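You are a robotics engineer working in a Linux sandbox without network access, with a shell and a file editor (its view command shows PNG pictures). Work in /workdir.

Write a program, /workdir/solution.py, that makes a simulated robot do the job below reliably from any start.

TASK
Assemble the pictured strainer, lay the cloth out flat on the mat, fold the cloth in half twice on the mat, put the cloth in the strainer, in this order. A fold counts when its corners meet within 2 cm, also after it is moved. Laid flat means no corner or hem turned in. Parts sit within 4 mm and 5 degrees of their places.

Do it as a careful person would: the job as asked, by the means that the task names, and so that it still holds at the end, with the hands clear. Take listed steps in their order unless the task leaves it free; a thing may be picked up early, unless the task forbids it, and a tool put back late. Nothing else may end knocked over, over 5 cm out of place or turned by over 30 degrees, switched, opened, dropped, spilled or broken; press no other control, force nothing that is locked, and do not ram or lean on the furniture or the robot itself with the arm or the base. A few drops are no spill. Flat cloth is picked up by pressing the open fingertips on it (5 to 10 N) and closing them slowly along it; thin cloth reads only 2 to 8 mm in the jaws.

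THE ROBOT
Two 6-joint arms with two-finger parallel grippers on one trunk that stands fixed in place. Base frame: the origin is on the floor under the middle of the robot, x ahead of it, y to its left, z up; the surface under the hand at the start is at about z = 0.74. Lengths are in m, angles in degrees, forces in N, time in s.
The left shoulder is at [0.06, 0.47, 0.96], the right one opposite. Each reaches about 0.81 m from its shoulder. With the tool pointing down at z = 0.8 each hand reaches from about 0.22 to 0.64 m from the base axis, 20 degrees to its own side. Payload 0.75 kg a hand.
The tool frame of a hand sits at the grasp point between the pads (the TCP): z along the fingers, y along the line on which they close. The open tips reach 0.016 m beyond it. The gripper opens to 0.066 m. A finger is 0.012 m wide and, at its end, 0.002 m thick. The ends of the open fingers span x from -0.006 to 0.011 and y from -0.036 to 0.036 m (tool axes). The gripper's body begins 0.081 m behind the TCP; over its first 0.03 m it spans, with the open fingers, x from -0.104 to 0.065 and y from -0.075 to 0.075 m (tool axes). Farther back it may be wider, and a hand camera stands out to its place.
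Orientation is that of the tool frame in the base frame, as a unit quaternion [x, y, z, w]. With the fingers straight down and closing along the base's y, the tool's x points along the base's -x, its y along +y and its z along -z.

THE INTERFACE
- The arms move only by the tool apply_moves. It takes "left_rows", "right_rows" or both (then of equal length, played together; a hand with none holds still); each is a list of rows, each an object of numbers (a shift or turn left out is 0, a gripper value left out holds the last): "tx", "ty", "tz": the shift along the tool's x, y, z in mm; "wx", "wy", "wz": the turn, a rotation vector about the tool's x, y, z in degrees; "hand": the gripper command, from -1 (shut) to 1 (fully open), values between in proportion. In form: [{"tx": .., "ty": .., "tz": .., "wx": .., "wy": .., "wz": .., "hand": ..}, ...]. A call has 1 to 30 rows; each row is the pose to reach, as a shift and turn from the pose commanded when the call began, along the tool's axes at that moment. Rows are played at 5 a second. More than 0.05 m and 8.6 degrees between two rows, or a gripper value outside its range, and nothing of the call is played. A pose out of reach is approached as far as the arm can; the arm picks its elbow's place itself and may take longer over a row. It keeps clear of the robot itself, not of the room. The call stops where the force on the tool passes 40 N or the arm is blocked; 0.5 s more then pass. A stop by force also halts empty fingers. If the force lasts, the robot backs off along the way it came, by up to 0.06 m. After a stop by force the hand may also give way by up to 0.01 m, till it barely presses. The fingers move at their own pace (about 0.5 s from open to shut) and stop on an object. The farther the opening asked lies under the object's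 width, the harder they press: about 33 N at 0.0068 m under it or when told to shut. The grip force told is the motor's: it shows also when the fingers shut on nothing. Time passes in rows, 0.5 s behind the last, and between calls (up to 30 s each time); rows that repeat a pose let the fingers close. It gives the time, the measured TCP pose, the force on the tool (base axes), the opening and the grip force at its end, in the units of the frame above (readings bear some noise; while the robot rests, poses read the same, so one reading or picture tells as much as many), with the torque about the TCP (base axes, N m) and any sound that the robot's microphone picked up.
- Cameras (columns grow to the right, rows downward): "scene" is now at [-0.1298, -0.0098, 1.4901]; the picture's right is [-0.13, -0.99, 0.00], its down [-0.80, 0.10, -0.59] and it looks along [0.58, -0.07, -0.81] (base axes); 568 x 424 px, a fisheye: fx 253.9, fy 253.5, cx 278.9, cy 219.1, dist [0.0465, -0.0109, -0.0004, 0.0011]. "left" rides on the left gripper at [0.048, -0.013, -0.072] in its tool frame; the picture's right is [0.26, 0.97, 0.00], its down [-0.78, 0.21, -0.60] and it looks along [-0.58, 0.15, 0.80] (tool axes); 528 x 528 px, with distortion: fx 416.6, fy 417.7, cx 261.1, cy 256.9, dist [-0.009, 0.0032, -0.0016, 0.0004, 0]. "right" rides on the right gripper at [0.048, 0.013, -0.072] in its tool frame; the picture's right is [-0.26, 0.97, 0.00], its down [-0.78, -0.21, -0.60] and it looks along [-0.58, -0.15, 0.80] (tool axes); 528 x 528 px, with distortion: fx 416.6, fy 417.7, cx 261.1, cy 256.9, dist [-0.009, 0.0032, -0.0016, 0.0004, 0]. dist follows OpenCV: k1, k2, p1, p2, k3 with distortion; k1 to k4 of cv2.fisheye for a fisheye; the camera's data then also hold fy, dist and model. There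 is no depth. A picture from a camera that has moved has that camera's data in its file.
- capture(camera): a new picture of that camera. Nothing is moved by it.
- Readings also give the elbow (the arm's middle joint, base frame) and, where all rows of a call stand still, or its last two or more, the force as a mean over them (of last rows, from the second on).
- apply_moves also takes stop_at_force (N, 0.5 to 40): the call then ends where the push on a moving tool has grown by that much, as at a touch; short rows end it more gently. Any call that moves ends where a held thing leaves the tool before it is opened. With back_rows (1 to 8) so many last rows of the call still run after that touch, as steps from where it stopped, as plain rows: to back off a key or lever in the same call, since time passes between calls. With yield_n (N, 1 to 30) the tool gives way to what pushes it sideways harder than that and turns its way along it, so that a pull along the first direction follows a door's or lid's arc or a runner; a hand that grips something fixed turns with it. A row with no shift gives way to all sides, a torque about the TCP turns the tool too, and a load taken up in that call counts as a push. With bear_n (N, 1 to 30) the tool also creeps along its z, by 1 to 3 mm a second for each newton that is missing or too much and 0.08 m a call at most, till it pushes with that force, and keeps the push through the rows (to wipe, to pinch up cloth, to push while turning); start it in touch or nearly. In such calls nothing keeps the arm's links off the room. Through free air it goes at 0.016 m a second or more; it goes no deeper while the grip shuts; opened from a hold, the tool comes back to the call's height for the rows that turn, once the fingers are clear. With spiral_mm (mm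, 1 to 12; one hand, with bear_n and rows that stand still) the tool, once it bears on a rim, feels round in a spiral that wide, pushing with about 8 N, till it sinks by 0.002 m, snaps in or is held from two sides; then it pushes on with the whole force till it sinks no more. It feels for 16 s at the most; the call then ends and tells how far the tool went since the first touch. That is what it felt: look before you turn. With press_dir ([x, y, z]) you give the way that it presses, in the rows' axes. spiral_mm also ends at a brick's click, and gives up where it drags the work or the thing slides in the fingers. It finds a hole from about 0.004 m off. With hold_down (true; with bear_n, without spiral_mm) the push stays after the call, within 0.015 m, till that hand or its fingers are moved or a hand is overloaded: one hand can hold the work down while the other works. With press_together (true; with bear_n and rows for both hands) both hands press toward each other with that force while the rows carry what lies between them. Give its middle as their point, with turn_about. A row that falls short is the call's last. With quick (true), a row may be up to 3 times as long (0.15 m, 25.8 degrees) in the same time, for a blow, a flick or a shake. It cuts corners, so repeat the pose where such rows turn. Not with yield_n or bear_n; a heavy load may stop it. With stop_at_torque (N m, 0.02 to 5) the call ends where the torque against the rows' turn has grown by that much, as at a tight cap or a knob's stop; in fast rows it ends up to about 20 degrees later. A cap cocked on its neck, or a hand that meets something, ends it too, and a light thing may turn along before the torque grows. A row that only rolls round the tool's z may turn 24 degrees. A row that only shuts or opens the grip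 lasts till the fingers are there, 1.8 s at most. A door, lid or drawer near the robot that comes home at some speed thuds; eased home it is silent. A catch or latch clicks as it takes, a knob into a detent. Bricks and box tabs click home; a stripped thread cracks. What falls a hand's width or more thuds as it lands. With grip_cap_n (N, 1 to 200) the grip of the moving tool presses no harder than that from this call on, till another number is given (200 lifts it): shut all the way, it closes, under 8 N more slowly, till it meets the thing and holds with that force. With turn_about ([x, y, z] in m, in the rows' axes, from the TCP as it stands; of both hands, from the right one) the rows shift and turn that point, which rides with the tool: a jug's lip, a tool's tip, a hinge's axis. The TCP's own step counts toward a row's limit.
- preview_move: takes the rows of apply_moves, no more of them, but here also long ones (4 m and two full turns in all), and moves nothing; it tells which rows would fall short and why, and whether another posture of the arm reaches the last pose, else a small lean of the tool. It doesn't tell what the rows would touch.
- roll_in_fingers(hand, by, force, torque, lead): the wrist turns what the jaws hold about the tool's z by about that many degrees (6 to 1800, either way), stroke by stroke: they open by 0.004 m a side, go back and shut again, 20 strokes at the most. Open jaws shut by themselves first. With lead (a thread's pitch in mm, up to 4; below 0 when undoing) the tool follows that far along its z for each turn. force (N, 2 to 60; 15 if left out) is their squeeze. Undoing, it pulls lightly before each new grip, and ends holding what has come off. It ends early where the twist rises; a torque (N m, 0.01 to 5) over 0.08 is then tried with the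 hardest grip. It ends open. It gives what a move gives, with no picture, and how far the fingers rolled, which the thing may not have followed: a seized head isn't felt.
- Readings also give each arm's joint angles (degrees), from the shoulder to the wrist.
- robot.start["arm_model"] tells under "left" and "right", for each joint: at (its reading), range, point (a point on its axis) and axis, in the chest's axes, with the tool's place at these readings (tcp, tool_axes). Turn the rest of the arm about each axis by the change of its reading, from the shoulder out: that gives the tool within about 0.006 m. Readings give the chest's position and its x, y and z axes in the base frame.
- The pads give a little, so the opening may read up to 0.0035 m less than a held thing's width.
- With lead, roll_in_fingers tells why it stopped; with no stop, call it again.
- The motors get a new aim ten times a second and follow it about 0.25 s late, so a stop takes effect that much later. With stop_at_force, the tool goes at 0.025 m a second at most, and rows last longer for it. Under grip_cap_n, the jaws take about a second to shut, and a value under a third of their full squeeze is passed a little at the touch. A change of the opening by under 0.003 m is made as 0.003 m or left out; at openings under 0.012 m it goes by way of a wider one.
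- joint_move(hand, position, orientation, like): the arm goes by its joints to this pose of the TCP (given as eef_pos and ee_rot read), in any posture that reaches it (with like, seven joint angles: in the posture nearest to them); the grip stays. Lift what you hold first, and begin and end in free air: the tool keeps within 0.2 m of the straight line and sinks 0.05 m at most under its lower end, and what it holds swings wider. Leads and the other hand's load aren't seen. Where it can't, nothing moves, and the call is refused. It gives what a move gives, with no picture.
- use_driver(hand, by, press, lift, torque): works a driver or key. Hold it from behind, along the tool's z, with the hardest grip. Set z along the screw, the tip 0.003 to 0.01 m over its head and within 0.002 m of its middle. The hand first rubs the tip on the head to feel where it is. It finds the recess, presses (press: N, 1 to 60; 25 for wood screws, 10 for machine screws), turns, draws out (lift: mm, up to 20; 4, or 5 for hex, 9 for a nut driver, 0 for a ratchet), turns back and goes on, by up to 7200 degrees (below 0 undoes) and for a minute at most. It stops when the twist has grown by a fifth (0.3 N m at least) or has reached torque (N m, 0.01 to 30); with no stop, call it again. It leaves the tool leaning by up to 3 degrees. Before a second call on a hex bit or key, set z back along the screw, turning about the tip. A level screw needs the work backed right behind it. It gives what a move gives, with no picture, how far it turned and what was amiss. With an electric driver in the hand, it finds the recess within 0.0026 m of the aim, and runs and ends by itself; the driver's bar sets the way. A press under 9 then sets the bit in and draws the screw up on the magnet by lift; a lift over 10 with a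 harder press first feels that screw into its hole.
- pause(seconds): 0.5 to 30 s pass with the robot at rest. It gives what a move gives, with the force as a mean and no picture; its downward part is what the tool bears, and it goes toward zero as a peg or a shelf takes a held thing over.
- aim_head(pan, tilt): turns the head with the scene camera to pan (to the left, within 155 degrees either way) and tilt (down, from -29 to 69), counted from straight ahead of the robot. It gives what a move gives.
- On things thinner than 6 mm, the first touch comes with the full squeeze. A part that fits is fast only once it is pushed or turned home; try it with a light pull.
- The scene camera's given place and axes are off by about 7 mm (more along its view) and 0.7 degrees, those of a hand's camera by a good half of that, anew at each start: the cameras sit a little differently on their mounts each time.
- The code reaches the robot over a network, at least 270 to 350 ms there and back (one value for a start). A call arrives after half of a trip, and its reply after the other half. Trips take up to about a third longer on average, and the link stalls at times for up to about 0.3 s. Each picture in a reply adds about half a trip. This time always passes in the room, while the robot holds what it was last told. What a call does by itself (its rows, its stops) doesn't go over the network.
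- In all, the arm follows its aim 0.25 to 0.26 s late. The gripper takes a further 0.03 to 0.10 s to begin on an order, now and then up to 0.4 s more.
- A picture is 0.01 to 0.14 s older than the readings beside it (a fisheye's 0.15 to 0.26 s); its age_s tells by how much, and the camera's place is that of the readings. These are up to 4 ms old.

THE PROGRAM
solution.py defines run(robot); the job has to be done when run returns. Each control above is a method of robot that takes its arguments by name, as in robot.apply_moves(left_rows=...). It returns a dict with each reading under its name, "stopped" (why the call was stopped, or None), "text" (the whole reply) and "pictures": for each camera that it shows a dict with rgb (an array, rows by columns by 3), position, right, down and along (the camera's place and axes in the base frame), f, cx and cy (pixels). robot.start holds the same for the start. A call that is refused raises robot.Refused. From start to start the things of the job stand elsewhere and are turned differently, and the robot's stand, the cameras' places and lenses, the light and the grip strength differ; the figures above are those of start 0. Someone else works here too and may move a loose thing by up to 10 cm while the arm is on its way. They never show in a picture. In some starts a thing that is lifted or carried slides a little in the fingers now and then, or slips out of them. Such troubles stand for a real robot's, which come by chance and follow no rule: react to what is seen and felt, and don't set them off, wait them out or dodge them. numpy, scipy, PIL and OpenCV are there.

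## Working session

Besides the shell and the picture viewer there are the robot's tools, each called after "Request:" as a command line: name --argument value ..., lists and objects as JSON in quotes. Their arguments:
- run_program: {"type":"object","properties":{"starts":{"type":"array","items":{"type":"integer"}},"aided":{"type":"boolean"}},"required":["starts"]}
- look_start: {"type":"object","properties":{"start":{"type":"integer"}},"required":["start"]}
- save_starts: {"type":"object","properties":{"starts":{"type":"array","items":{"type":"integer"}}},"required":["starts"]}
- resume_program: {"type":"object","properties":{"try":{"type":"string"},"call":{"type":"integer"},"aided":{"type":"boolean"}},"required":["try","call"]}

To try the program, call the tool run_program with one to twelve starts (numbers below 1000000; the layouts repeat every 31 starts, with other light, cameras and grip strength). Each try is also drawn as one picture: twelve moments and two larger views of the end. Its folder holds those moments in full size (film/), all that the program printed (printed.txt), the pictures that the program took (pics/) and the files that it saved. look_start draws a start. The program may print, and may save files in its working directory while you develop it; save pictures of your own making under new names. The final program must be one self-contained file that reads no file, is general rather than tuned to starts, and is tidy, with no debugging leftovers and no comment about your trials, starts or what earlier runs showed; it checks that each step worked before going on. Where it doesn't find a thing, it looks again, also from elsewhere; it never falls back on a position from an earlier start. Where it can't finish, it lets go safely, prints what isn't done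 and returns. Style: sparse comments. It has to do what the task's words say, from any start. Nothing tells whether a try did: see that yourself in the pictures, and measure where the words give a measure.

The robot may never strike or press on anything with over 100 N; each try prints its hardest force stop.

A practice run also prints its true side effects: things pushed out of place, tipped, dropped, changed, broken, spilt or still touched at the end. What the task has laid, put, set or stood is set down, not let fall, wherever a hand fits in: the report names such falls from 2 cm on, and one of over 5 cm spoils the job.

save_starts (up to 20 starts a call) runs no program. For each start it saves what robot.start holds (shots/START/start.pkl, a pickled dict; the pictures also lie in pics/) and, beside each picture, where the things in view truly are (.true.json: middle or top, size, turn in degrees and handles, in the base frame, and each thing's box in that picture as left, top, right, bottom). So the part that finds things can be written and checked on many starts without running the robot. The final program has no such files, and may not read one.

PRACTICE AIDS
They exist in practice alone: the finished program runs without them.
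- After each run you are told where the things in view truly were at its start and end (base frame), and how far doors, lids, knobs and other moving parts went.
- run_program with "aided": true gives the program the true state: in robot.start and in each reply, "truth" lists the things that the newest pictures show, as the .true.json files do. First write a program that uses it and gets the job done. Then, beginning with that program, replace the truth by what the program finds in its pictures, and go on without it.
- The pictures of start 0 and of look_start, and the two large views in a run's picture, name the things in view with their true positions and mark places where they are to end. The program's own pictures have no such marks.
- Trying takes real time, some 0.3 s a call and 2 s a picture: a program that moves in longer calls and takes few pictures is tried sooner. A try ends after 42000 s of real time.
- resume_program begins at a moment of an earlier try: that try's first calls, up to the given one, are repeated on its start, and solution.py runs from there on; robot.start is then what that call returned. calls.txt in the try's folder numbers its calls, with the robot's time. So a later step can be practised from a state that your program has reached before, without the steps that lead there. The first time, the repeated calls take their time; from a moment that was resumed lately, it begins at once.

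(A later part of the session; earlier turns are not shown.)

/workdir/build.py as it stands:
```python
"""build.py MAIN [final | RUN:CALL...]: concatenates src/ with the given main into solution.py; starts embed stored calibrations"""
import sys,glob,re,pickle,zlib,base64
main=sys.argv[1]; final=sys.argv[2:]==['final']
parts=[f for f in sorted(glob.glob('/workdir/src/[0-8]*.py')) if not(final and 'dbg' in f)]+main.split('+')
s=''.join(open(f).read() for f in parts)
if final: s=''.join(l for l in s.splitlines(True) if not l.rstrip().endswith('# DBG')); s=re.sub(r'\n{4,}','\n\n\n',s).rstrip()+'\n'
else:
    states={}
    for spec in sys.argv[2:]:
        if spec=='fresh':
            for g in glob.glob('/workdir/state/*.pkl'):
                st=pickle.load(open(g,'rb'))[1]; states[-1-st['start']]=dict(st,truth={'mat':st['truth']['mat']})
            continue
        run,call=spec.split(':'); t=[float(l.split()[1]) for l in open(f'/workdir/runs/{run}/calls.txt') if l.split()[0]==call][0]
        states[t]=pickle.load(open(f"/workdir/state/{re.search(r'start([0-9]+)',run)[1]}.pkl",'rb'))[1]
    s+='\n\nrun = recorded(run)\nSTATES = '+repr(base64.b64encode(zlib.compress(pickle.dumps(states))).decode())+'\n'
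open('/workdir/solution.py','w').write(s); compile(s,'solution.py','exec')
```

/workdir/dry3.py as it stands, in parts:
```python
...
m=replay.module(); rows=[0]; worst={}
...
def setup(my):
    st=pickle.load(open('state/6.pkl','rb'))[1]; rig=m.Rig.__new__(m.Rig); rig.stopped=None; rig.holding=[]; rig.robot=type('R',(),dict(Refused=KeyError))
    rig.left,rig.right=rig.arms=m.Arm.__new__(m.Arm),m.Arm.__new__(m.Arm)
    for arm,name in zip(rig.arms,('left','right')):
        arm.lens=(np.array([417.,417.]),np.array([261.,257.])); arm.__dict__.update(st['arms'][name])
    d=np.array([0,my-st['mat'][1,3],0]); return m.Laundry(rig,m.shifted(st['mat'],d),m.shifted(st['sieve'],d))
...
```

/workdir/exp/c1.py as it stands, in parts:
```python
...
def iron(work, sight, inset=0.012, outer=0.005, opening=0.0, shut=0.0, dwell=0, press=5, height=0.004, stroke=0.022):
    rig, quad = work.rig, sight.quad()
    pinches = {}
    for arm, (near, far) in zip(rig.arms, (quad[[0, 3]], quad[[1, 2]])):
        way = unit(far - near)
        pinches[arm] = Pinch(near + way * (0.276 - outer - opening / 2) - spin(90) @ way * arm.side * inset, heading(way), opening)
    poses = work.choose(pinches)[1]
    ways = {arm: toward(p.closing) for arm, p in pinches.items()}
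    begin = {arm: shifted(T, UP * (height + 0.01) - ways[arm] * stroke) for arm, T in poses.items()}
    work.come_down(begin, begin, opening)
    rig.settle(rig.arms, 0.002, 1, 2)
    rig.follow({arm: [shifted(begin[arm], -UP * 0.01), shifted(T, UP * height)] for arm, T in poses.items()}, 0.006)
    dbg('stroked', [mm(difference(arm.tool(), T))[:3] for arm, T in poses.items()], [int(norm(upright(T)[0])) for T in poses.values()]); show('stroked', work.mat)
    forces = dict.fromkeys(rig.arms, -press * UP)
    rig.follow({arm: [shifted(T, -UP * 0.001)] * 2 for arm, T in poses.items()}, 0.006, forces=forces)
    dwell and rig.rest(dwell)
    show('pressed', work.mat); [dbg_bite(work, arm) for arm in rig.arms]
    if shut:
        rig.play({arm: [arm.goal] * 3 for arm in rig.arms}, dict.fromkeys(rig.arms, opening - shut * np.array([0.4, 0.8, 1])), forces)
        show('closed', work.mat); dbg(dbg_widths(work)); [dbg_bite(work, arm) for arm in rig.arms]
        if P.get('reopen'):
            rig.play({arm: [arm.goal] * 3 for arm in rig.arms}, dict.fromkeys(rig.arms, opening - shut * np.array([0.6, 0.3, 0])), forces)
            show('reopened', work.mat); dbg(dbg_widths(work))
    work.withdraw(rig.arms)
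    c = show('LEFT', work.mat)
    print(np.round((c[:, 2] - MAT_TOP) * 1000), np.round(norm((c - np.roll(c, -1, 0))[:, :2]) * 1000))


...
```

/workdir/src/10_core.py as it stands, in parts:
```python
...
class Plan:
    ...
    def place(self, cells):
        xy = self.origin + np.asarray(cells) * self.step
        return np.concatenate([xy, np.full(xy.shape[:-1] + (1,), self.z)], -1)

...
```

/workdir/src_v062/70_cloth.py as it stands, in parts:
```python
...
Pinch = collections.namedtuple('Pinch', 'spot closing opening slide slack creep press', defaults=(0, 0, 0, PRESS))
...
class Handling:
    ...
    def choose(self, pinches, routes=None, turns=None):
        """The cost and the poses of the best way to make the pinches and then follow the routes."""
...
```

Request:
resume_program --try "062_start168" --call 329 --aided true

```text
start 168: the program crashed; ended at 603 s after 7 calls; force stops 0; side effects: none; picture: runs/063_start168/film.png
truly, at the start (base frame, m): bearer rail middle [0.658, -0.268, 0.757], turned -90.0 degrees; bearer rail middle [0.561, -0.333, 0.757], turned -94.0 degrees; bearer rail middle [0.731, -0.298, 0.757], turned -85.0 degrees; strainer middle [0.388, 0.343, 0.758], turned -87.0 degrees; cloth middle [0.601, 0.318, 0.76], its own corners [[0.666, 0.401, 0.741], [0.634, 0.313, 0.741], [0.578, 0.258, 0.741], [0.609, 0.375, 0.766]], 25% lying open; mat top [0.453, 0.05, 0.744], turned 90.0 degrees; strain sieve top [0.388, 0.343, 0.751], turned -87.0 degrees; leaflet middle [0.794, 0.128, 0.873], turned -95.0 degrees
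truly, at the end (base frame, m): bearer rail middle [0.398, -0.275, 0.791], turned -90.0 degrees; bearer rail middle [0.323, -0.274, 0.791], turned -90.0 degrees; bearer rail middle [0.473, -0.275, 0.791], turned -90.0 degrees; strainer middle [0.398, -0.273, 0.809], turned -90.0 degrees; cloth middle [0.441, 0.031, 0.746], its own corners [[0.305, 0.17, 0.749], [0.562, 0.166, 0.76], [0.567, -0.106, 0.763], [0.303, -0.105, 0.745]], 96% lying open; mat top [0.453, 0.05, 0.744], turned 90.0 degrees; strain sieve top [0.398, -0.273, 0.802], turned -90.0 degrees; stoneware dish middle [0.398, -0.275, 0.765], turned -90.0 degrees
Traceback (most recent call last):
  File "solution.py", line 2829, in run
    fn(Recorder(robot))
    ~~^^^^^^^^^^^^^^^^^
  File "solution.py", line 3041, in run
    iron(work, sight, **step)
    ~~~~^^^^^^^^^^^^^^^^^^^^^
  File "solution.py", line 3014, in iron
    begin = {arm: shifted(T, UP * (height + 0.01) - ways[arm] * stroke) for arm, T in poses.items()}
                                                                                      ^^^^^^^^^^^
AttributeError: 'NoneType' object has no attribute 'items'
```

```bash
cd /workdir; cat runs/$(ls -t runs | head -1)/dbg.txt | cut -c1-170 | sed 's/, /,/g'
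```

```text
[1 594s p0] restored 12
[1 594s p0] VARIANT steps=[dict(),dict(dwell=8),dict(inset=0.03),dict(press=14),dict(opening=0.024,shut=0.008),dict(opening=0.024,shut=0.014)]
[7 601s p2] BEGIN open 0.96 top 0.763 [[307,119,5],[564,116,16],[570,-156,19],[306,-156,1]] sides [257 272 265 275]
[7 601s p2] Traceback (most recent call last):
  File "solution.py",line 2829,in run
    fn(Recorder(robot))
    ~~^^^^^^^^^^^^^^^^^
  File "solution.py",line 3041,in run
    iron(work,sight,**step)
    ~~~~^^^^^^^^^^^^^^^^^^^^^
  File "solution.py",line 3014,in iron
    begin = {arm: shifted(T,UP * (height + 0.01) - ways[arm] * stroke) for arm,T in poses.items()}
                                                                                      ^^^^^^^^^^^
AttributeError: 'NoneType' object has no attribute 'items'

[7 601s p2] cpu 0.9929
```

```bash
cd /workdir && sed -n 1,40p dry3.py; cat > dry13.py <<'EOF'
from dry3 import *
for my in (-0.05,0.05,0.1):
  w=setup(my)
  for x in (0.575,0.555,0.535):
    out=[]
    for slack in (0,15,30,45):
      P={arm:m.Pinch(np.array([x,w.place[1]+arm.side*0.125,0.744]),0,0.024,slack=slack) for arm in w.rig.arms}
      out.append([round(float(w.choose(p)[0]),1) for p in ({a:P[a]} for a in P)]+[round(float(w.choose(P)[0]),1)])
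    print(my,x,out)
EOF
python3 dry13.py
```

```text
"""dry3.py [steps]: plans every cloth step kinematically on made-up outlines, for each place of the mat"""
import sys,os,pickle,time,numpy as np,cv2,replay,traceback
os.environ.setdefault('DBGLOG','/tmp/dbg.txt')
m=replay.module(); rows=[0]; worst={}
def play(rig,paths,widths=None,forces=None,**o):
    for i in range(len(next(iter(paths.values())))):
        for arm,p in paths.items():
            worst['jump']=max(worst.get('jump',0),np.abs(p[i]-arm.goal).max()); arm.goal=arm.q=arm.aim=p[i]; arm.width=0.0035
        g=m.arm_gap({a:a.q for a in rig.arms}); worst['gap']=min(worst.get('gap',1),g)
        if g<0.003: worst[traceback.extract_stack()[-3].name+str(traceback.extract_stack()[-3].lineno)]=g
    rows[0]+=len(p); return True
def sync(rig,arm,q): arm.goal=arm.q=arm.aim=q; arm.lost=False
def stretch(w,width):
    w.through(w.line(m.at([0.45,w.place[1]+.015],1.01),TAUT[0])); return TAUT[0]
TAUT=[0.33]; m.Laundry.stretch=stretch; m.DBG['draw']=None
m.Rig.play=play; m.Rig.sync=sync; m.Rig.rest=lambda *a:None; m.Rig.settle=lambda *a:True; m.Rig.look=lambda rig,arm=None: True; m.last_force=lambda a:0
Real=m.Sight
def made(poly):
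    s=Real.__new__(Real); poly=np.array(poly,float); s.plan=plan=m.Plan(m.at(poly.mean(0),m.MAT_TOP+0.001),0.3,0.3,0.001)
    mask=np.zeros(plan.shape,np.uint8); cv2.fillPoly(mask,[np.int32(np.round(plan.cell(poly)[:,::-1]))],1); s.mask=mask>0
    s.outline=plan.place(cv2.findContours(mask,0,1)[0][0][:,0,::-1]); s.points=plan.points[s.mask]; s.maps=[]
    s.area=s.mask.sum()*1e-6/m.SIDE**2; s.found=s.whole=True; s.middle=s.points.mean(0); s.shading=lambda p:0.02; s.unlike_corner=lambda *a:0.5; s.seen=s.seen_by_all=np.ones(plan.shape,np.uint8); return s
def setup(my):
    st=pickle.load(open('state/6.pkl','rb'))[1]; rig=m.Rig.__new__(m.Rig); rig.stopped=None; rig.holding=[]; rig.robot=type('R',(),dict(Refused=KeyError))
    rig.left,rig.right=rig.arms=m.Arm.__new__(m.Arm),m.Arm.__new__(m.Arm)
    for arm,name in zip(rig.arms,('left','right')):
        arm.lens=(np.array([417.,417.]),np.array([261.,257.])); arm.__dict__.update(st['arms'][name])
    d=np.array([0,my-st['mat'][1,3],0]); return m.Laundry(rig,m.shifted(st['mat'],d),m.shifted(st['sieve'],d))
def rect(c,hx,hy,a=0): return [(c+m.spin(a)@[x,y,0])[:2] for x,y in ((-hx,hy),(-hx,-hy),(hx,-hy),(hx,hy))]
-0.05 0.575 [[2.4, 0.9, 3.3], [2.3, 0.9, 3.3], [2.3, 0.9, 3.3], [2.3, 0.9, 3.3]]
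-0.05 0.555 [[1.2, 0.5, 1.7], [1.2, 0.5, 1.7], [1.2, 0.5, 1.7], [1.2, 0.5, 1.7]]
-0.05 0.535 [[0.8, 0.5, 1.3], [0.8, 0.5, 1.3], [0.8, 0.5, 1.3], [0.8, 0.5, 1.3]]
0.05 0.575 [[1.2, inf, inf], [1.2, 2.4, 3.6], [1.2, 2.4, 3.6], [1.2, 2.4, 3.6]]
0.05 0.555 [[0.5, 1.1, 1.6], [0.5, 1.1, 1.6], [0.5, 1.1, 1.6], [0.5, 1.1, 1.6]]
0.05 0.535 [[0.5, 1.3, 1.7], [0.5, 1.3, 1.7], [0.5, 1.3, 1.7], [0.5, 1.3, 1.7]]
0.1 0.575 [[0.7, inf, inf], [0.7, inf, inf], [0.7, inf, inf], [0.7, inf, inf]]
0.1 0.555 [[0.5, inf, inf], [0.5, inf, inf], [0.5, inf, inf], [0.5, inf, inf]]
0.1 0.535 [[0.5, inf, inf], [0.5, inf, inf], [0.5, 3.9, 4.5], [0.5, 3.9, 4.5]]
```

```bash
cd /workdir && sed -i 's/heading(way), opening)$/heading(way), opening, slack=30)/' exp/c1.py && python3 build.py exp/c1.py 062_start168:329
```

```text
(no output)
```

Request:
resume_program --try "062_start168" --call 329 --aided true

```text
start 168: the program ran to its end; ended at 701 s after 57 calls; force stops 0; side effects: none; picture: runs/064_start168/film.png
truly, at the start (base frame, m): bearer rail middle [0.658, -0.268, 0.757], turned -90.0 degrees; bearer rail middle [0.561, -0.333, 0.757], turned -94.0 degrees; bearer rail middle [0.731, -0.298, 0.757], turned -85.0 degrees; strainer middle [0.388, 0.343, 0.758], turned -87.0 degrees; cloth middle [0.601, 0.318, 0.76], its own corners [[0.666, 0.401, 0.741], [0.634, 0.313, 0.741], [0.578, 0.258, 0.741], [0.609, 0.375, 0.766]], 25% lying open; mat top [0.453, 0.05, 0.744], turned 90.0 degrees; strain sieve top [0.388, 0.343, 0.751], turned -87.0 degrees; leaflet middle [0.794, 0.128, 0.873], turned -95.0 degrees
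truly, at the end (base frame, m): bearer rail middle [0.398, -0.275, 0.791], turned -90.0 degrees; bearer rail middle [0.323, -0.274, 0.791], turned -90.0 degrees; bearer rail middle [0.473, -0.275, 0.791], turned -90.0 degrees; strainer middle [0.398, -0.273, 0.809], turned -90.0 degrees; cloth middle [0.483, 0.01, 0.746], its own corners [[0.332, 0.129, 0.748], [0.59, 0.163, 0.756], [0.634, -0.103, 0.752], [0.369, -0.142, 0.741]], 96% lying open; mat top [0.453, 0.05, 0.744], turned 90.0 degrees; strain sieve top [0.398, -0.273, 0.802], turned -90.0 degrees; stoneware dish middle [0.398, -0.275, 0.765], turned -90.0 degrees
[ 5. 12.  9.  1.] [268. 276. 276. 274.]
[ 5. 12.  9.  1.] [268. 277. 274. 274.]
[ 5. 12.  8.  1.] [269. 278. 274. 274.]
[ 5. 11.  8.  1.] [267. 277. 274. 272.]
[ 5. 10.  8.  1.] [268. 274. 267. 274.]
[ 4. 12.  8. -3.] [260. 270. 268. 274.]
```

```bash
cd /workdir; cat runs/$(ls -t runs | head -1)/dbg.txt | cut -c1-170 | sed 's/, /,/g'
```

```text
[1 594s p0] restored 12
[1 594s p0] VARIANT steps=[dict(),dict(dwell=8),dict(inset=0.03),dict(press=14),dict(opening=0.024,shut=0.008),dict(opening=0.024,shut=0.014)]
[7 601s p2] BEGIN open 0.96 top 0.763 [[307,119,5],[564,116,16],[570,-156,19],[306,-156,1]] sides [257 272 265 275]
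[13 614s p2] stroked [array([-1.1,-1.5, 6.2]),array([-0.8, 1. , 5.1])] [7,19]
[13 614s p2] stroked open 0.99 top 0.754 [[307,119,5],[581,117,5],[584,-157,2],[306,-156,1]] sides [274 274 278 275]
[14 616s p2] pressed open 0.99 top 0.754 [[308,118,5],[582,118,0],[586,-157,0],[308,-156,1]] sides [274 275 278 274]
[14 616s p2] bite left [[11,5,1]]
[14 616s p2] bite right [[8,-7,3]]
[15 618s p2] LEFT open 0.99 top 0.756 [[309,118,5],[577,118,12],[584,-158,9],[308,-156,1]] sides [268 276 276 274]
[20 627s p2] stroked [array([-0.8,-2.7, 9.3]),array([-0.4, 0.7, 5.9])] [7,19]
[20 627s p2] stroked open 0.99 top 0.755 [[309,118,5],[580,118,8],[585,-159,4],[308,-156,1]] sides [271 277 277 274]
[22 637s p2] pressed open 0.99 top 0.754 [[309,118,5],[582,119,0],[586,-159,0],[308,-156,1]] sides [273 278 278 274]
[22 637s p2] bite left [[13,4,1]]
[22 637s p2] bite right [[10,-9,2]]
[23 640s p2] LEFT open 0.98 top 0.756 [[310,118,5],[578,116,12],[582,-161,9],[308,-156,1]] sides [268 277 274 274]
[28 649s p2] stroked [array([-0.9,-1.4, 8.7]),array([0.1,1.6,9.3])] [11,19]
[28 649s p2] stroked open 0.98 top 0.754 [[310,118,5],[581,116,8],[583,-161,6],[308,-156,1]] sides [271 277 275 274]
[29 650s p2] pressed open 0.98 top 0.754 [[310,118,5],[583,117,3],[583,-162,1],[308,-156,1]] sides [273 279 275 274]
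[29 650s p2] bite left [[28,5,-5]]
[29 650s p2] bite right [[26,-18,-5]]
[30 652s p2] LEFT open 0.98 top 0.756 [[310,118,5],[579,116,12],[582,-162,8],[308,-156,1]] sides [269 278 274 274]
[35 661s p2] stroked [array([-0.5,-2. , 8.4]),array([-1.6, 0.9, 3.9])] [7,19]
[35 661s p2] stroked open 0.97 top 0.755 [[313,113,5],[582,116,8],[590,-161,9],[314,-160,1]] sides [269 277 276 273]
[36 662s p2] pressed open 0.98 top 0.755 [[313,113,5],[584,117,0],[591,-162,8],[315,-160,1]] sides [271 279 276 273]
[36 662s p2] bite left [[10,7,1]]
[36 662s p2] bite right [[8,-16,-6]]
[37 665s p2] LEFT open 0.98 top 0.755 [[315,112,5],[582,114,11],[589,-163,8],[315,-160,1]] sides [267 277 274 272]
[41 673s p2] stroked [array([-1. , 0.6, 4.3]),array([-2.1, 1.6, 3.9])] [0,20]
[41 673s p2] stroked open 0.98 top 0.755 [[317,99,5],[588,118,6],[609,-159,8],[334,-173,1]] sides [272 278 275 272]
[42 674s p2] pressed open 0.98 top 0.755 [[319,97,5],[589,117,0],[612,-159,9],[337,-176,1]] sides [271 277 276 274]
[42 674s p2] bite left [[10,24,1]]
[42 674s p2] bite right [[9,-44,-7]]
[43 677s p2] STOPPED stopped in row 3 (left hand): the held thing left the tool; the commanded pose is now the measured one
[43 677s p2] closed open 0.97 top 0.761 [[321,95,5],[584,118,1],[598,-160,17],[344,-178,1]] sides [264 279 255 275]
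[43 677s p2] [15.2,15.2]
[43 677s p2] bite left [[11,18,1]]
[43 677s p2] bite right [[8,-30,-15]]
[44 679s p2] LEFT open 0.98 top 0.755 [[322,95,5],[590,113,10],[611,-160,8],[344,-177,1]] sides [269 274 268 274]
[50 689s p2] stroked [array([-0.2, 0.1, 4.1]),array([-1.8, 0.8, 4.2])] [0,20]
[50 689s p2] stroked open 0.98 top 0.755 [[326,83,5],[589,117,10],[632,-153,9],[361,-186,-1]] sides [265 273 273 272]
[51 690s p2] pressed open 0.98 top 0.755 [[326,82,5],[592,118,1],[633,-152,8],[362,-187,-2]] sides [268 273 273 272]
[51 690s p2] bite left [[12,26,0]]
[51 690s p2] bite right []
[52 693s p2] closed open 0.96 top 0.755 [[333,78,5],[584,121,1],[637,-151,8],[374,-192,-3]] sides [254 277 266 274]
[52 693s p2] [9.5,10.0]
[52 693s p2] bite left [[14,17,1]]
[52 693s p2] bite right []
[53 696s p2] LEFT open 0.96 top 0.756 [[334,78,4],[592,114,12],[637,-152,8],[372,-192,-3]] sides [260 270 268 274]
[57 700s p4] cpu 8.1518
```

```bash
cd /workdir && ls && wc -l src/*.py && cat build.py && cat src/90_main.py && cat src/85_dbg.py
```

```text
QUEUE
an1.py
an10.py
an11.py
an12.py
an13.py
an14.py
an15.py
an16.py
an17.py
an18.py
an19.py
an2.py
an20.py
an21.py
an22.py
an23.py
an24.py
an25.py
an26.py
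an27.py
an28.py
an29.py
an3.py
an30.py
an31.py
an32.py
an4.py
an40.py
an41.py
an42.py
an43.py
an44.py
an45.py
an46.py
an47.py
an48.py
an49.py
an5.py
an50.py
an51.py
an52.py
an53.py
an54.py
an55.py
an56.py
an57.py
an58.py
an59.py
an6.py
an60.py
an61.py
an62.py
an63.py
an64.py
an65.py
an66.py
an67.py
an68.py
an7.py
an70.py
an71.py
an72.py
an73.py
an74.py
an75.py
an76.py
an77.py
an78.py
an79.py
an8.py
an80.py
an9.py
ba.py
bb.sh
build.py
calls.py
cv1.py
dd.sh
draw
dry.py
dry10.py
dry11.py
dry12.py
dry13.py
dry2.py
dry3.py
dry4.py
dry5.py
dry6.py
dry7.py
dry8.py
dry9.py
ds.py
ds2.py
ed.py
exp
fit1.py
fit2.py
fl.sh
geo.py
held
kin.py
lg.sh
lint.py
mkset.py
mont.py
pics
pl.py
pp.py
pq.py
pv.py
replay.py
rr.sh
runs
set
shots
show_truth.py
snap.py
solution.py
sp.py
src
src_v008
src_v009
src_v018
src_v019
src_v020
src_v022
src_v023
src_v024
src_v025
src_v026
src_v033
src_v034
src_v036
src_v037
src_v039
src_v041
src_v043
src_v053
src_v055
src_v056
src_v058
src_v059
src_v060
src_v061
src_v062
start0
state
sumr.py
sv.py
t1.py
t10.py
t11.py
t12.py
t2.py
t3.py
t4.py
t5.py
t6.py
t7.py
t8.py
t9.py
t_rails.py
v
x_base.py
zc.py
   213 src/10_core.py
   143 src/15_shapes.py
   378 src/20_arm.py
   138 src/30_calibration.py
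   161 src/40_parts.py
   452 src/50_assembly.py
   188 src/60_cloth_vision.py
   345 src/70_cloth.py
   285 src/75_spread.py
   429 src/78_fold.py
   264 src/85_dbg.py
    41 src/90_main.py
  3037 total
"""build.py MAIN [final | RUN:CALL...]: concatenates src/ with the given main into solution.py; starts embed stored calibrations"""
import sys,glob,re,pickle,zlib,base64
main=sys.argv[1]; final=sys.argv[2:]==['final']
parts=[f for f in sorted(glob.glob('/workdir/src/[0-8]*.py')) if not(final and 'dbg' in f)]+main.split('+')
s=''.join(open(f).read() for f in parts)
if final: s=''.join(l for l in s.splitlines(True) if not l.rstrip().endswith('# DBG')); s=re.sub(r'\n{4,}','\n\n\n',s).rstrip()+'\n'
else:
    states={}
    for spec in sys.argv[2:]:
        if spec=='fresh':
            for g in glob.glob('/workdir/state/*.pkl'):
                st=pickle.load(open(g,'rb'))[1]; states[-1-st['start']]=dict(st,truth={'mat':st['truth']['mat']})
            continue
        run,call=spec.split(':'); t=[float(l.split()[1]) for l in open(f'/workdir/runs/{run}/calls.txt') if l.split()[0]==call][0]
        states[t]=pickle.load(open(f"/workdir/state/{re.search(r'start([0-9]+)',run)[1]}.pkl",'rb'))[1]
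    s+='\n\nrun = recorded(run)\nSTATES = '+repr(base64.b64encode(zlib.compress(pickle.dumps(states))).decode())+'\n'
open('/workdir/solution.py','w').write(s); compile(s,'solution.py','exec')


# ---------------------------------------------------------------- the job

STEPS = ['assemble the strainer', 'lay the cloth flat', 'fold the cloth twice', 'put the cloth in the strainer']


def do_laundry(work, done):
    """A cloth that does not come out neatly is laid flat again; each time the limits are eased a little."""
    work.last_seen = work.find()
    for ease in (0, 0.001, 0.003, 0.006, 0.02):
        del done[1:]
        ease = max(ease, DBG['ease'])  # DBG
        sight = work.spread(work.last_seen, work.loose)
        dbg_cloth('FLAT', work)  # DBG
        done.append(STEPS[1])
        work.attempt(work.find_strainer)
        sight = work.fold_twice(sight, ease)
        if sight and is_folded(sight, 2, ease):
            done.append(STEPS[2])
            work.attempt(work.find_strainer)
            if work.stow(sight, ease) and work.lies_in_sieve():
                dbg('FINISHED')  # DBG
                return done.append(STEPS[3])
        dbg('AGAIN', ease); DBG.update(limit=DBG['again'])  # DBG
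    raise Failed('the cloth did not come out neatly')


def run(robot):
    rig, done = Rig(robot), []
    try:
        mat = calibrate(rig)
        sieve = assemble(rig, mat)
        done.append(STEPS[0])
        dbg_keep(rig, mat, sieve)  # DBG
        do_laundry(Laundry(rig, mat, sieve), done)
    except (Failed, robot.Refused) as trouble:
        dbg('FAILED', traceback.format_exc())  # DBG
        print(f'Stopped because {trouble}. Not done: {", ".join(STEPS[len(done):])}.')
    with contextlib.suppress(Failed, robot.Refused):
        rig.park()

# ---- debugging (development builds only)
import pickle, time, os, traceback, gc, ctypes
LIBC = ctypes.CDLL(None); LIBC.mallopt(-3, 131072); LIBC.mallopt(-1, 131072); LIBC.mallopt(-8, 1)
DBG = dict(pics_on=True, zed=None, hems=0, limit=1900, again=1900, ease=0, calls=[], notes=[], t=0.0, truth={}, n=0, pics=0, file=None, draw=os.environ.get('DRAW'))
P = {}
VARIANTS = {}
np.set_printoptions(suppress=True, precision=4, linewidth=200)


def dbg(*a):
    if DBG['file'] is None:
        DBG['file'] = open(os.environ.get('DBGLOG', 'dbg.txt'), 'w')
    print(f"[{DBG['n']} {DBG['t']:.0f}s p{DBG['pics']}]", *[np.round(x, 4) if isinstance(x, (float, np.ndarray)) else x for x in a], file=DBG['file'], flush=True)


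def note(tag, **k):
    DBG['notes'].append((tag, DBG['n'], k))


def dbg_view(view):
    view.index = DBG['pics']
    note('view', index=view.index, T=view.T, arm=view.arm.name if view.arm else None, cloth=DBG['truth'].get('cloth'))


def dbg_play(rig, paths, forces, last):
    if rig.stopped:
        dbg('STOPPED', rig.stopped)
    for arm in paths:
        if last:
            note('play', arm=arm.name, goal=arm.goal, q=arm.q, aim=arm.aim, way=arm.way, bias=arm.bias, n=len(paths[arm]), force=(forces or {}).get(arm), T=arm.tool(), G=arm.tool(arm.goal), width=arm.width)


def dbg_fit(pairs, T, seen, agree):
    if DBG['draw']:
        ims = {}
        for (shape, view), e in zip(pairs, seen):
            k = 3 if view.fisheye else 1.5
            if view not in ims:
                ims[view] = cv2.resize(np.ascontiguousarray(view.raw[..., ::-1]), None, fx=k, fy=k, interpolation=cv2.INTER_CUBIC)
            for pts, col in ((shape.outline(view, T)[1], (255, 0, 0)), (e[1], (0, 0, 255))):
                for u in pts:
                    cv2.circle(ims[view], tuple(int(x) for x in np.clip(((u + .5) * k - .5) * 8, -9999, 99999)), 9, col, -1, cv2.LINE_AA, 3)
        DBG['fits'] = DBG.get('fits', 0) + 1
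        for view, im in ims.items():
            cv2.putText(im, f'{agree:.2f}', (5, 40), 0, 0.8, (0, 255, 255), 2)
            cv2.imwrite(f"{DBG['draw']}/fit_{DBG['fits']:03d}_{view.index:03d}.png", im)


def mm(d):
    return np.round(np.asarray(d) * ([1000] * 3 + [57.3] * 3)[:np.shape(d)[-1]], 1)


def dbg_image(name, im):
    if DBG['draw']:
        cv2.imwrite(f"{DBG['draw']}/{name}_{DBG['pics']:03d}.png", im)


def truth(name):
    return DBG['truth'].get(name)


class Recorder:
    def __init__(s, robot):
        s.robot, s.start, s.Refused = robot, robot.start, robot.Refused
        s.keep(robot.start)

    def keep(s, r):
        DBG['t'] = r.get('time_s', DBG['t'])
        names = {t['name'] for t in r.get('truth') or []}
        for n in names:
            DBG['truth'][n] = [t for t in r['truth'] if t['name'] == n]

    def __getattr__(s, name):
        def call(**k):
            try:
                r = getattr(s.robot, name)(**k)
            except s.Refused as e:
                DBG['calls'].append((name, k, str(e))); dbg('REFUSED', name, e)
                raise
            if name == 'capture':
                gc.collect(); LIBC.malloc_trim(0)
            DBG['n'] += 1; DBG["pics"] += len(r.get("pictures", {})); s.keep(r)
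            DBG['calls'].append((name, k, {a: (b if a != 'pictures' else {c: {x: y for x, y in p.items() if x != 'rgb'} for c, p in b.items()}) for a, b in r.items()}))
            if 'sound' in r['text'] or 'heard' in r['text']:
                dbg('SOUND', [l for l in r['text'].split('\n') if 'sound' in l or 'heard' in l])
            return r
        return call


def recorded(fn):
    def run(robot):
        t0 = time.process_time()
        if not robot.start['time_s']:
            P.update(VARIANTS.get(which(robot), {})); dbg('VARIANT', P)
        try:
            fn(Recorder(robot))
        except Overtime:
            dbg('OVERTIME')
        except BaseException:
            dbg(traceback.format_exc())
            raise
        finally:
            dbg('cpu', time.process_time() - t0)
            if not os.environ.get('DBGLOG'):
                pickle.dump((robot.start, DBG['calls'], DBG['notes']), open('log.pkl', 'wb'))
    return run



def last_force(arm):
    return [c for c in DBG['calls'] if not isinstance(c[2], str)][-1][2].get(arm.name + '_ft_force')


def dbg_sight(s):
    note('sight', views=[v.index for v in s.views], centre=s.plan.points[s.plan.shape[0] // 2, s.plan.shape[1] // 2], cloth=DBG['truth'].get('cloth'))
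    if DBG['draw']:
        ims = []
        for v in s.views:
            rgb, seen = s.plan.map(v, v.rgb)
            im = np.ascontiguousarray(np.uint8(np.clip(rgb * seen[..., None], 0, 255))[..., ::-1])
            c = np.round(s.plan.cell(s.outline)).astype(int)
            im[c[:, 0], c[:, 1]] = (255, 0, 0)
            ims.append(im[::-1, ::-1])
        cv2.imwrite(f"{DBG['draw']}/sight_{DBG['pics']:03d}.png", np.hstack(ims))


SIGS = {0: (.275, .09, 1.066), 1: (.363, .208, 1.044), 2: (.418, .251, .985), 3: (.281, .069, 1.068), 4: (.328, .13, .984), 5: (.343, .087, 1.006), 6: (.333, .12, 1.039), 7: (.328, .132, 1.026), 8: (.275, .091, 1.062), 9: (.324, .144, 1.061), 10: (.336, .111, 1.033), 11: (.355, .221, 1.027), 12: (.374, .239, .985), 13: (.322, .146, 1.0), 14: (.321, .15, 1.04), 15: (.261, .126, 1.073)}


def which(robot):
    return min(SIGS, key=lambda s: norm(np.array(SIGS[s]) - robot.start['left_eef_pos']))


def true_corners(mat):
    c = np.array(truth('cloth')[0]['own_corners'])
    return apply(mat, c - truth('mat')[0]['top'])


def show(tag, mat):
    c = true_corners(mat)
    dbg(tag, 'open', truth('cloth')[0]['lies_open'], 'top', truth('cloth')[0]['top_z'], np.round((c - [0, mat[1, 3], MAT_TOP]) * 1000).astype(int).tolist(),
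        'sides', np.round(norm(c - np.roll(c, -1, 0)) * 1000).astype(int))
    return c


def restore(robot):
    import zlib, base64
    states = pickle.loads(zlib.decompress(base64.b64decode(STATES)))
    st = states[min(states, key=lambda k: abs(k - robot.start['time_s']))] if robot.start['time_s'] else states[-1 - which(robot)]
    rig = Rig.__new__(Rig)
    rig.robot, rig.stopped, rig.holding = robot, None, []
    rig.left, rig.right = rig.arms = Arm.__new__(Arm), Arm.__new__(Arm)
    rig.scene_error, rig.scene_balance = st['scene']
    for arm, name in zip(rig.arms, ('left', 'right')):
        arm.lens = (np.array([417., 417.]), np.array([261., 257.]))
        arm.__dict__.update(st['arms'][name])
    rig.rest(0.5)
    for arm in rig.arms:
        arm.goal, arm.lost = arm.q, True
    DBG['truth'] = {**st['truth'], **DBG['truth']}
    dbg('restored', st['start'])
    note('cal', mat=st['mat'], cams={a.name: (a.balance, a.fingers) for a in rig.arms} | {'scene': (rig.scene_balance, None)}, true_mat=np.array(truth('mat')[0]['top']))
    return rig, st['mat'], st['sieve']



def dbg_cloth(tag, work, pairs=None):
    if not truth('cloth'):
        return
    c = true_corners(work.mat)
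    DBG['corners'] = c
    if pairs is None:
        return show(tag, work.mat)
    dbg(tag, 'open', truth('cloth')[0]['lies_open'], 'gaps', [(mm(c[a] - c[b]).round().astype(int).tolist(), int(round((c[a, 2] - MAT_TOP) * 1000))) for a, b in pairs],
        'most', int(1000 * norm(c[:, None] - c[None]).max()), mm(c - [0, work.mat[1, 3], MAT_TOP]).round().astype(int).tolist())


def dbg_ids(work, p, count=1):
    return np.argsort(norm(true_corners(work.mat)[:, :2] - p[:2]))[:count].tolist() if truth('cloth') else [0] * count


def dbg_off(work, p):
    return int(1000 * norm(true_corners(work.mat)[:, :2] - p[:2]).min()) if truth('cloth') else -1


def dbg_widths(work):
    return [round(arm.width * 1000, 1) for arm in work.rig.arms]


class Overtime(Exception):
    pass


def dbg_time():
    if DBG['t'] > DBG['limit'] or os.path.exists('/workdir/STOP'):
        raise Overtime


def dbg_pairs(work, crease, closing):
    """Each corner on one side of the crease with the corner nearest to its mirror image."""
    if not truth('cloth'):
        return []
    c, n = true_corners(work.mat), toward(closing)
    side = (c - crease) @ n
    order = np.argsort(side)
    mirror = c - 2 * side[:, None] * n
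    a, b = order[:2]; p, q = order[2:]
    return [(a, p), (b, q)] if norm(mirror[a] - c[p]) + norm(mirror[b] - c[q]) < norm(mirror[a] - c[q]) + norm(mirror[b] - c[p]) else [(a, q), (b, p)]


def dbg_flat(work):
    c = true_corners(work.mat)
    return truth('cloth')[0]['lies_open'] >= 0.94 and norm(c - np.roll(c, -1, 0)).min() > 0.244 and np.ptp(norm(c - np.roll(c, -1, 0))) < 0.025


def dbg_mark(work, quad):
    if truth('cloth'):
        nl, nr, fr, fl = [dbg_ids(work, p)[0] for p in quad]
        DBG['zed'] = (nl, fl), (nr, fr)
        dbg_cloth('marked', work)


def dbg_layers(tag, work):
    """Held pair, free pair (top minus bottom), held minus free, heights from the bottom layer up."""
    if not truth('cloth') or not DBG['zed']:
        return dbg('Z', tag, dbg_widths(work))
    c = true_corners(work.mat)
    (hb, ht), (fb, ft) = DBG['zed']
    i = lambda v: np.round(np.asarray(v) * 1000).astype(int).tolist()
    held, free = (c[hb] + c[ht]) / 2, (c[fb] + c[ft]) / 2
    dbg('Z', tag, 'held', i(c[ht] - c[hb]), 'free', i(c[ft] - c[fb]), 'h-f', i(held - free), 'h', i(held[:2] - [work.middle[0] - MAT_HALF, work.middle[1]]),
        'z', i(c[[fb, ft, ht, hb], 2] - MAT_TOP), 'most', int(1000 * norm(c[:, None] - c[None]).max()), dbg_widths(work))


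def dbg_trouble(step):
    def run(*a):
        try:
            return step(*a)
        except Overtime:
            raise
        except Exception as e:
            dbg('TROUBLE', repr(e), [f.name for f in traceback.extract_tb(e.__traceback__)][1:])
            raise
    return run


def dbg_lower_tip(arm):
    return round(1000 * (apply(arm.tool(), [[0, y * (arm.width / 2 + 0.002), TIP] for y in (1, -1)])[:, 2].min() - TABLE), 1)


def dbg_keep(rig, mat, sieve):
    dbg('ASSEMBLED')
    if not os.environ.get('DBGLOG'):
        pickle.dump((DBG['t'], dict(start=which(rig.robot), scene=(rig.scene_error, rig.scene_balance), arms={a.name: dict(a.__dict__) for a in rig.arms},
                                    mat=mat, sieve=sieve, truth=DBG['truth'])), open('state.pkl', 'wb'))
    note('cal', mat=mat, cams={a.name: (a.balance, a.fingers) for a in rig.arms} | {'scene': (rig.scene_balance, None)}, true_mat=truth('mat') and np.array(truth('mat')[0]['top']))


def dbg_bite(work, arm):
    """The corners near the fingertips, in the tool's axes from the tips."""
    if truth('cloth'):
        c = apply(inverse(arm.tool()), true_corners(work.mat)) - [0, 0, TIP]
        dbg('bite', arm.name, np.round(c[norm(c) < 0.06] * 1000).astype(int).tolist())
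```

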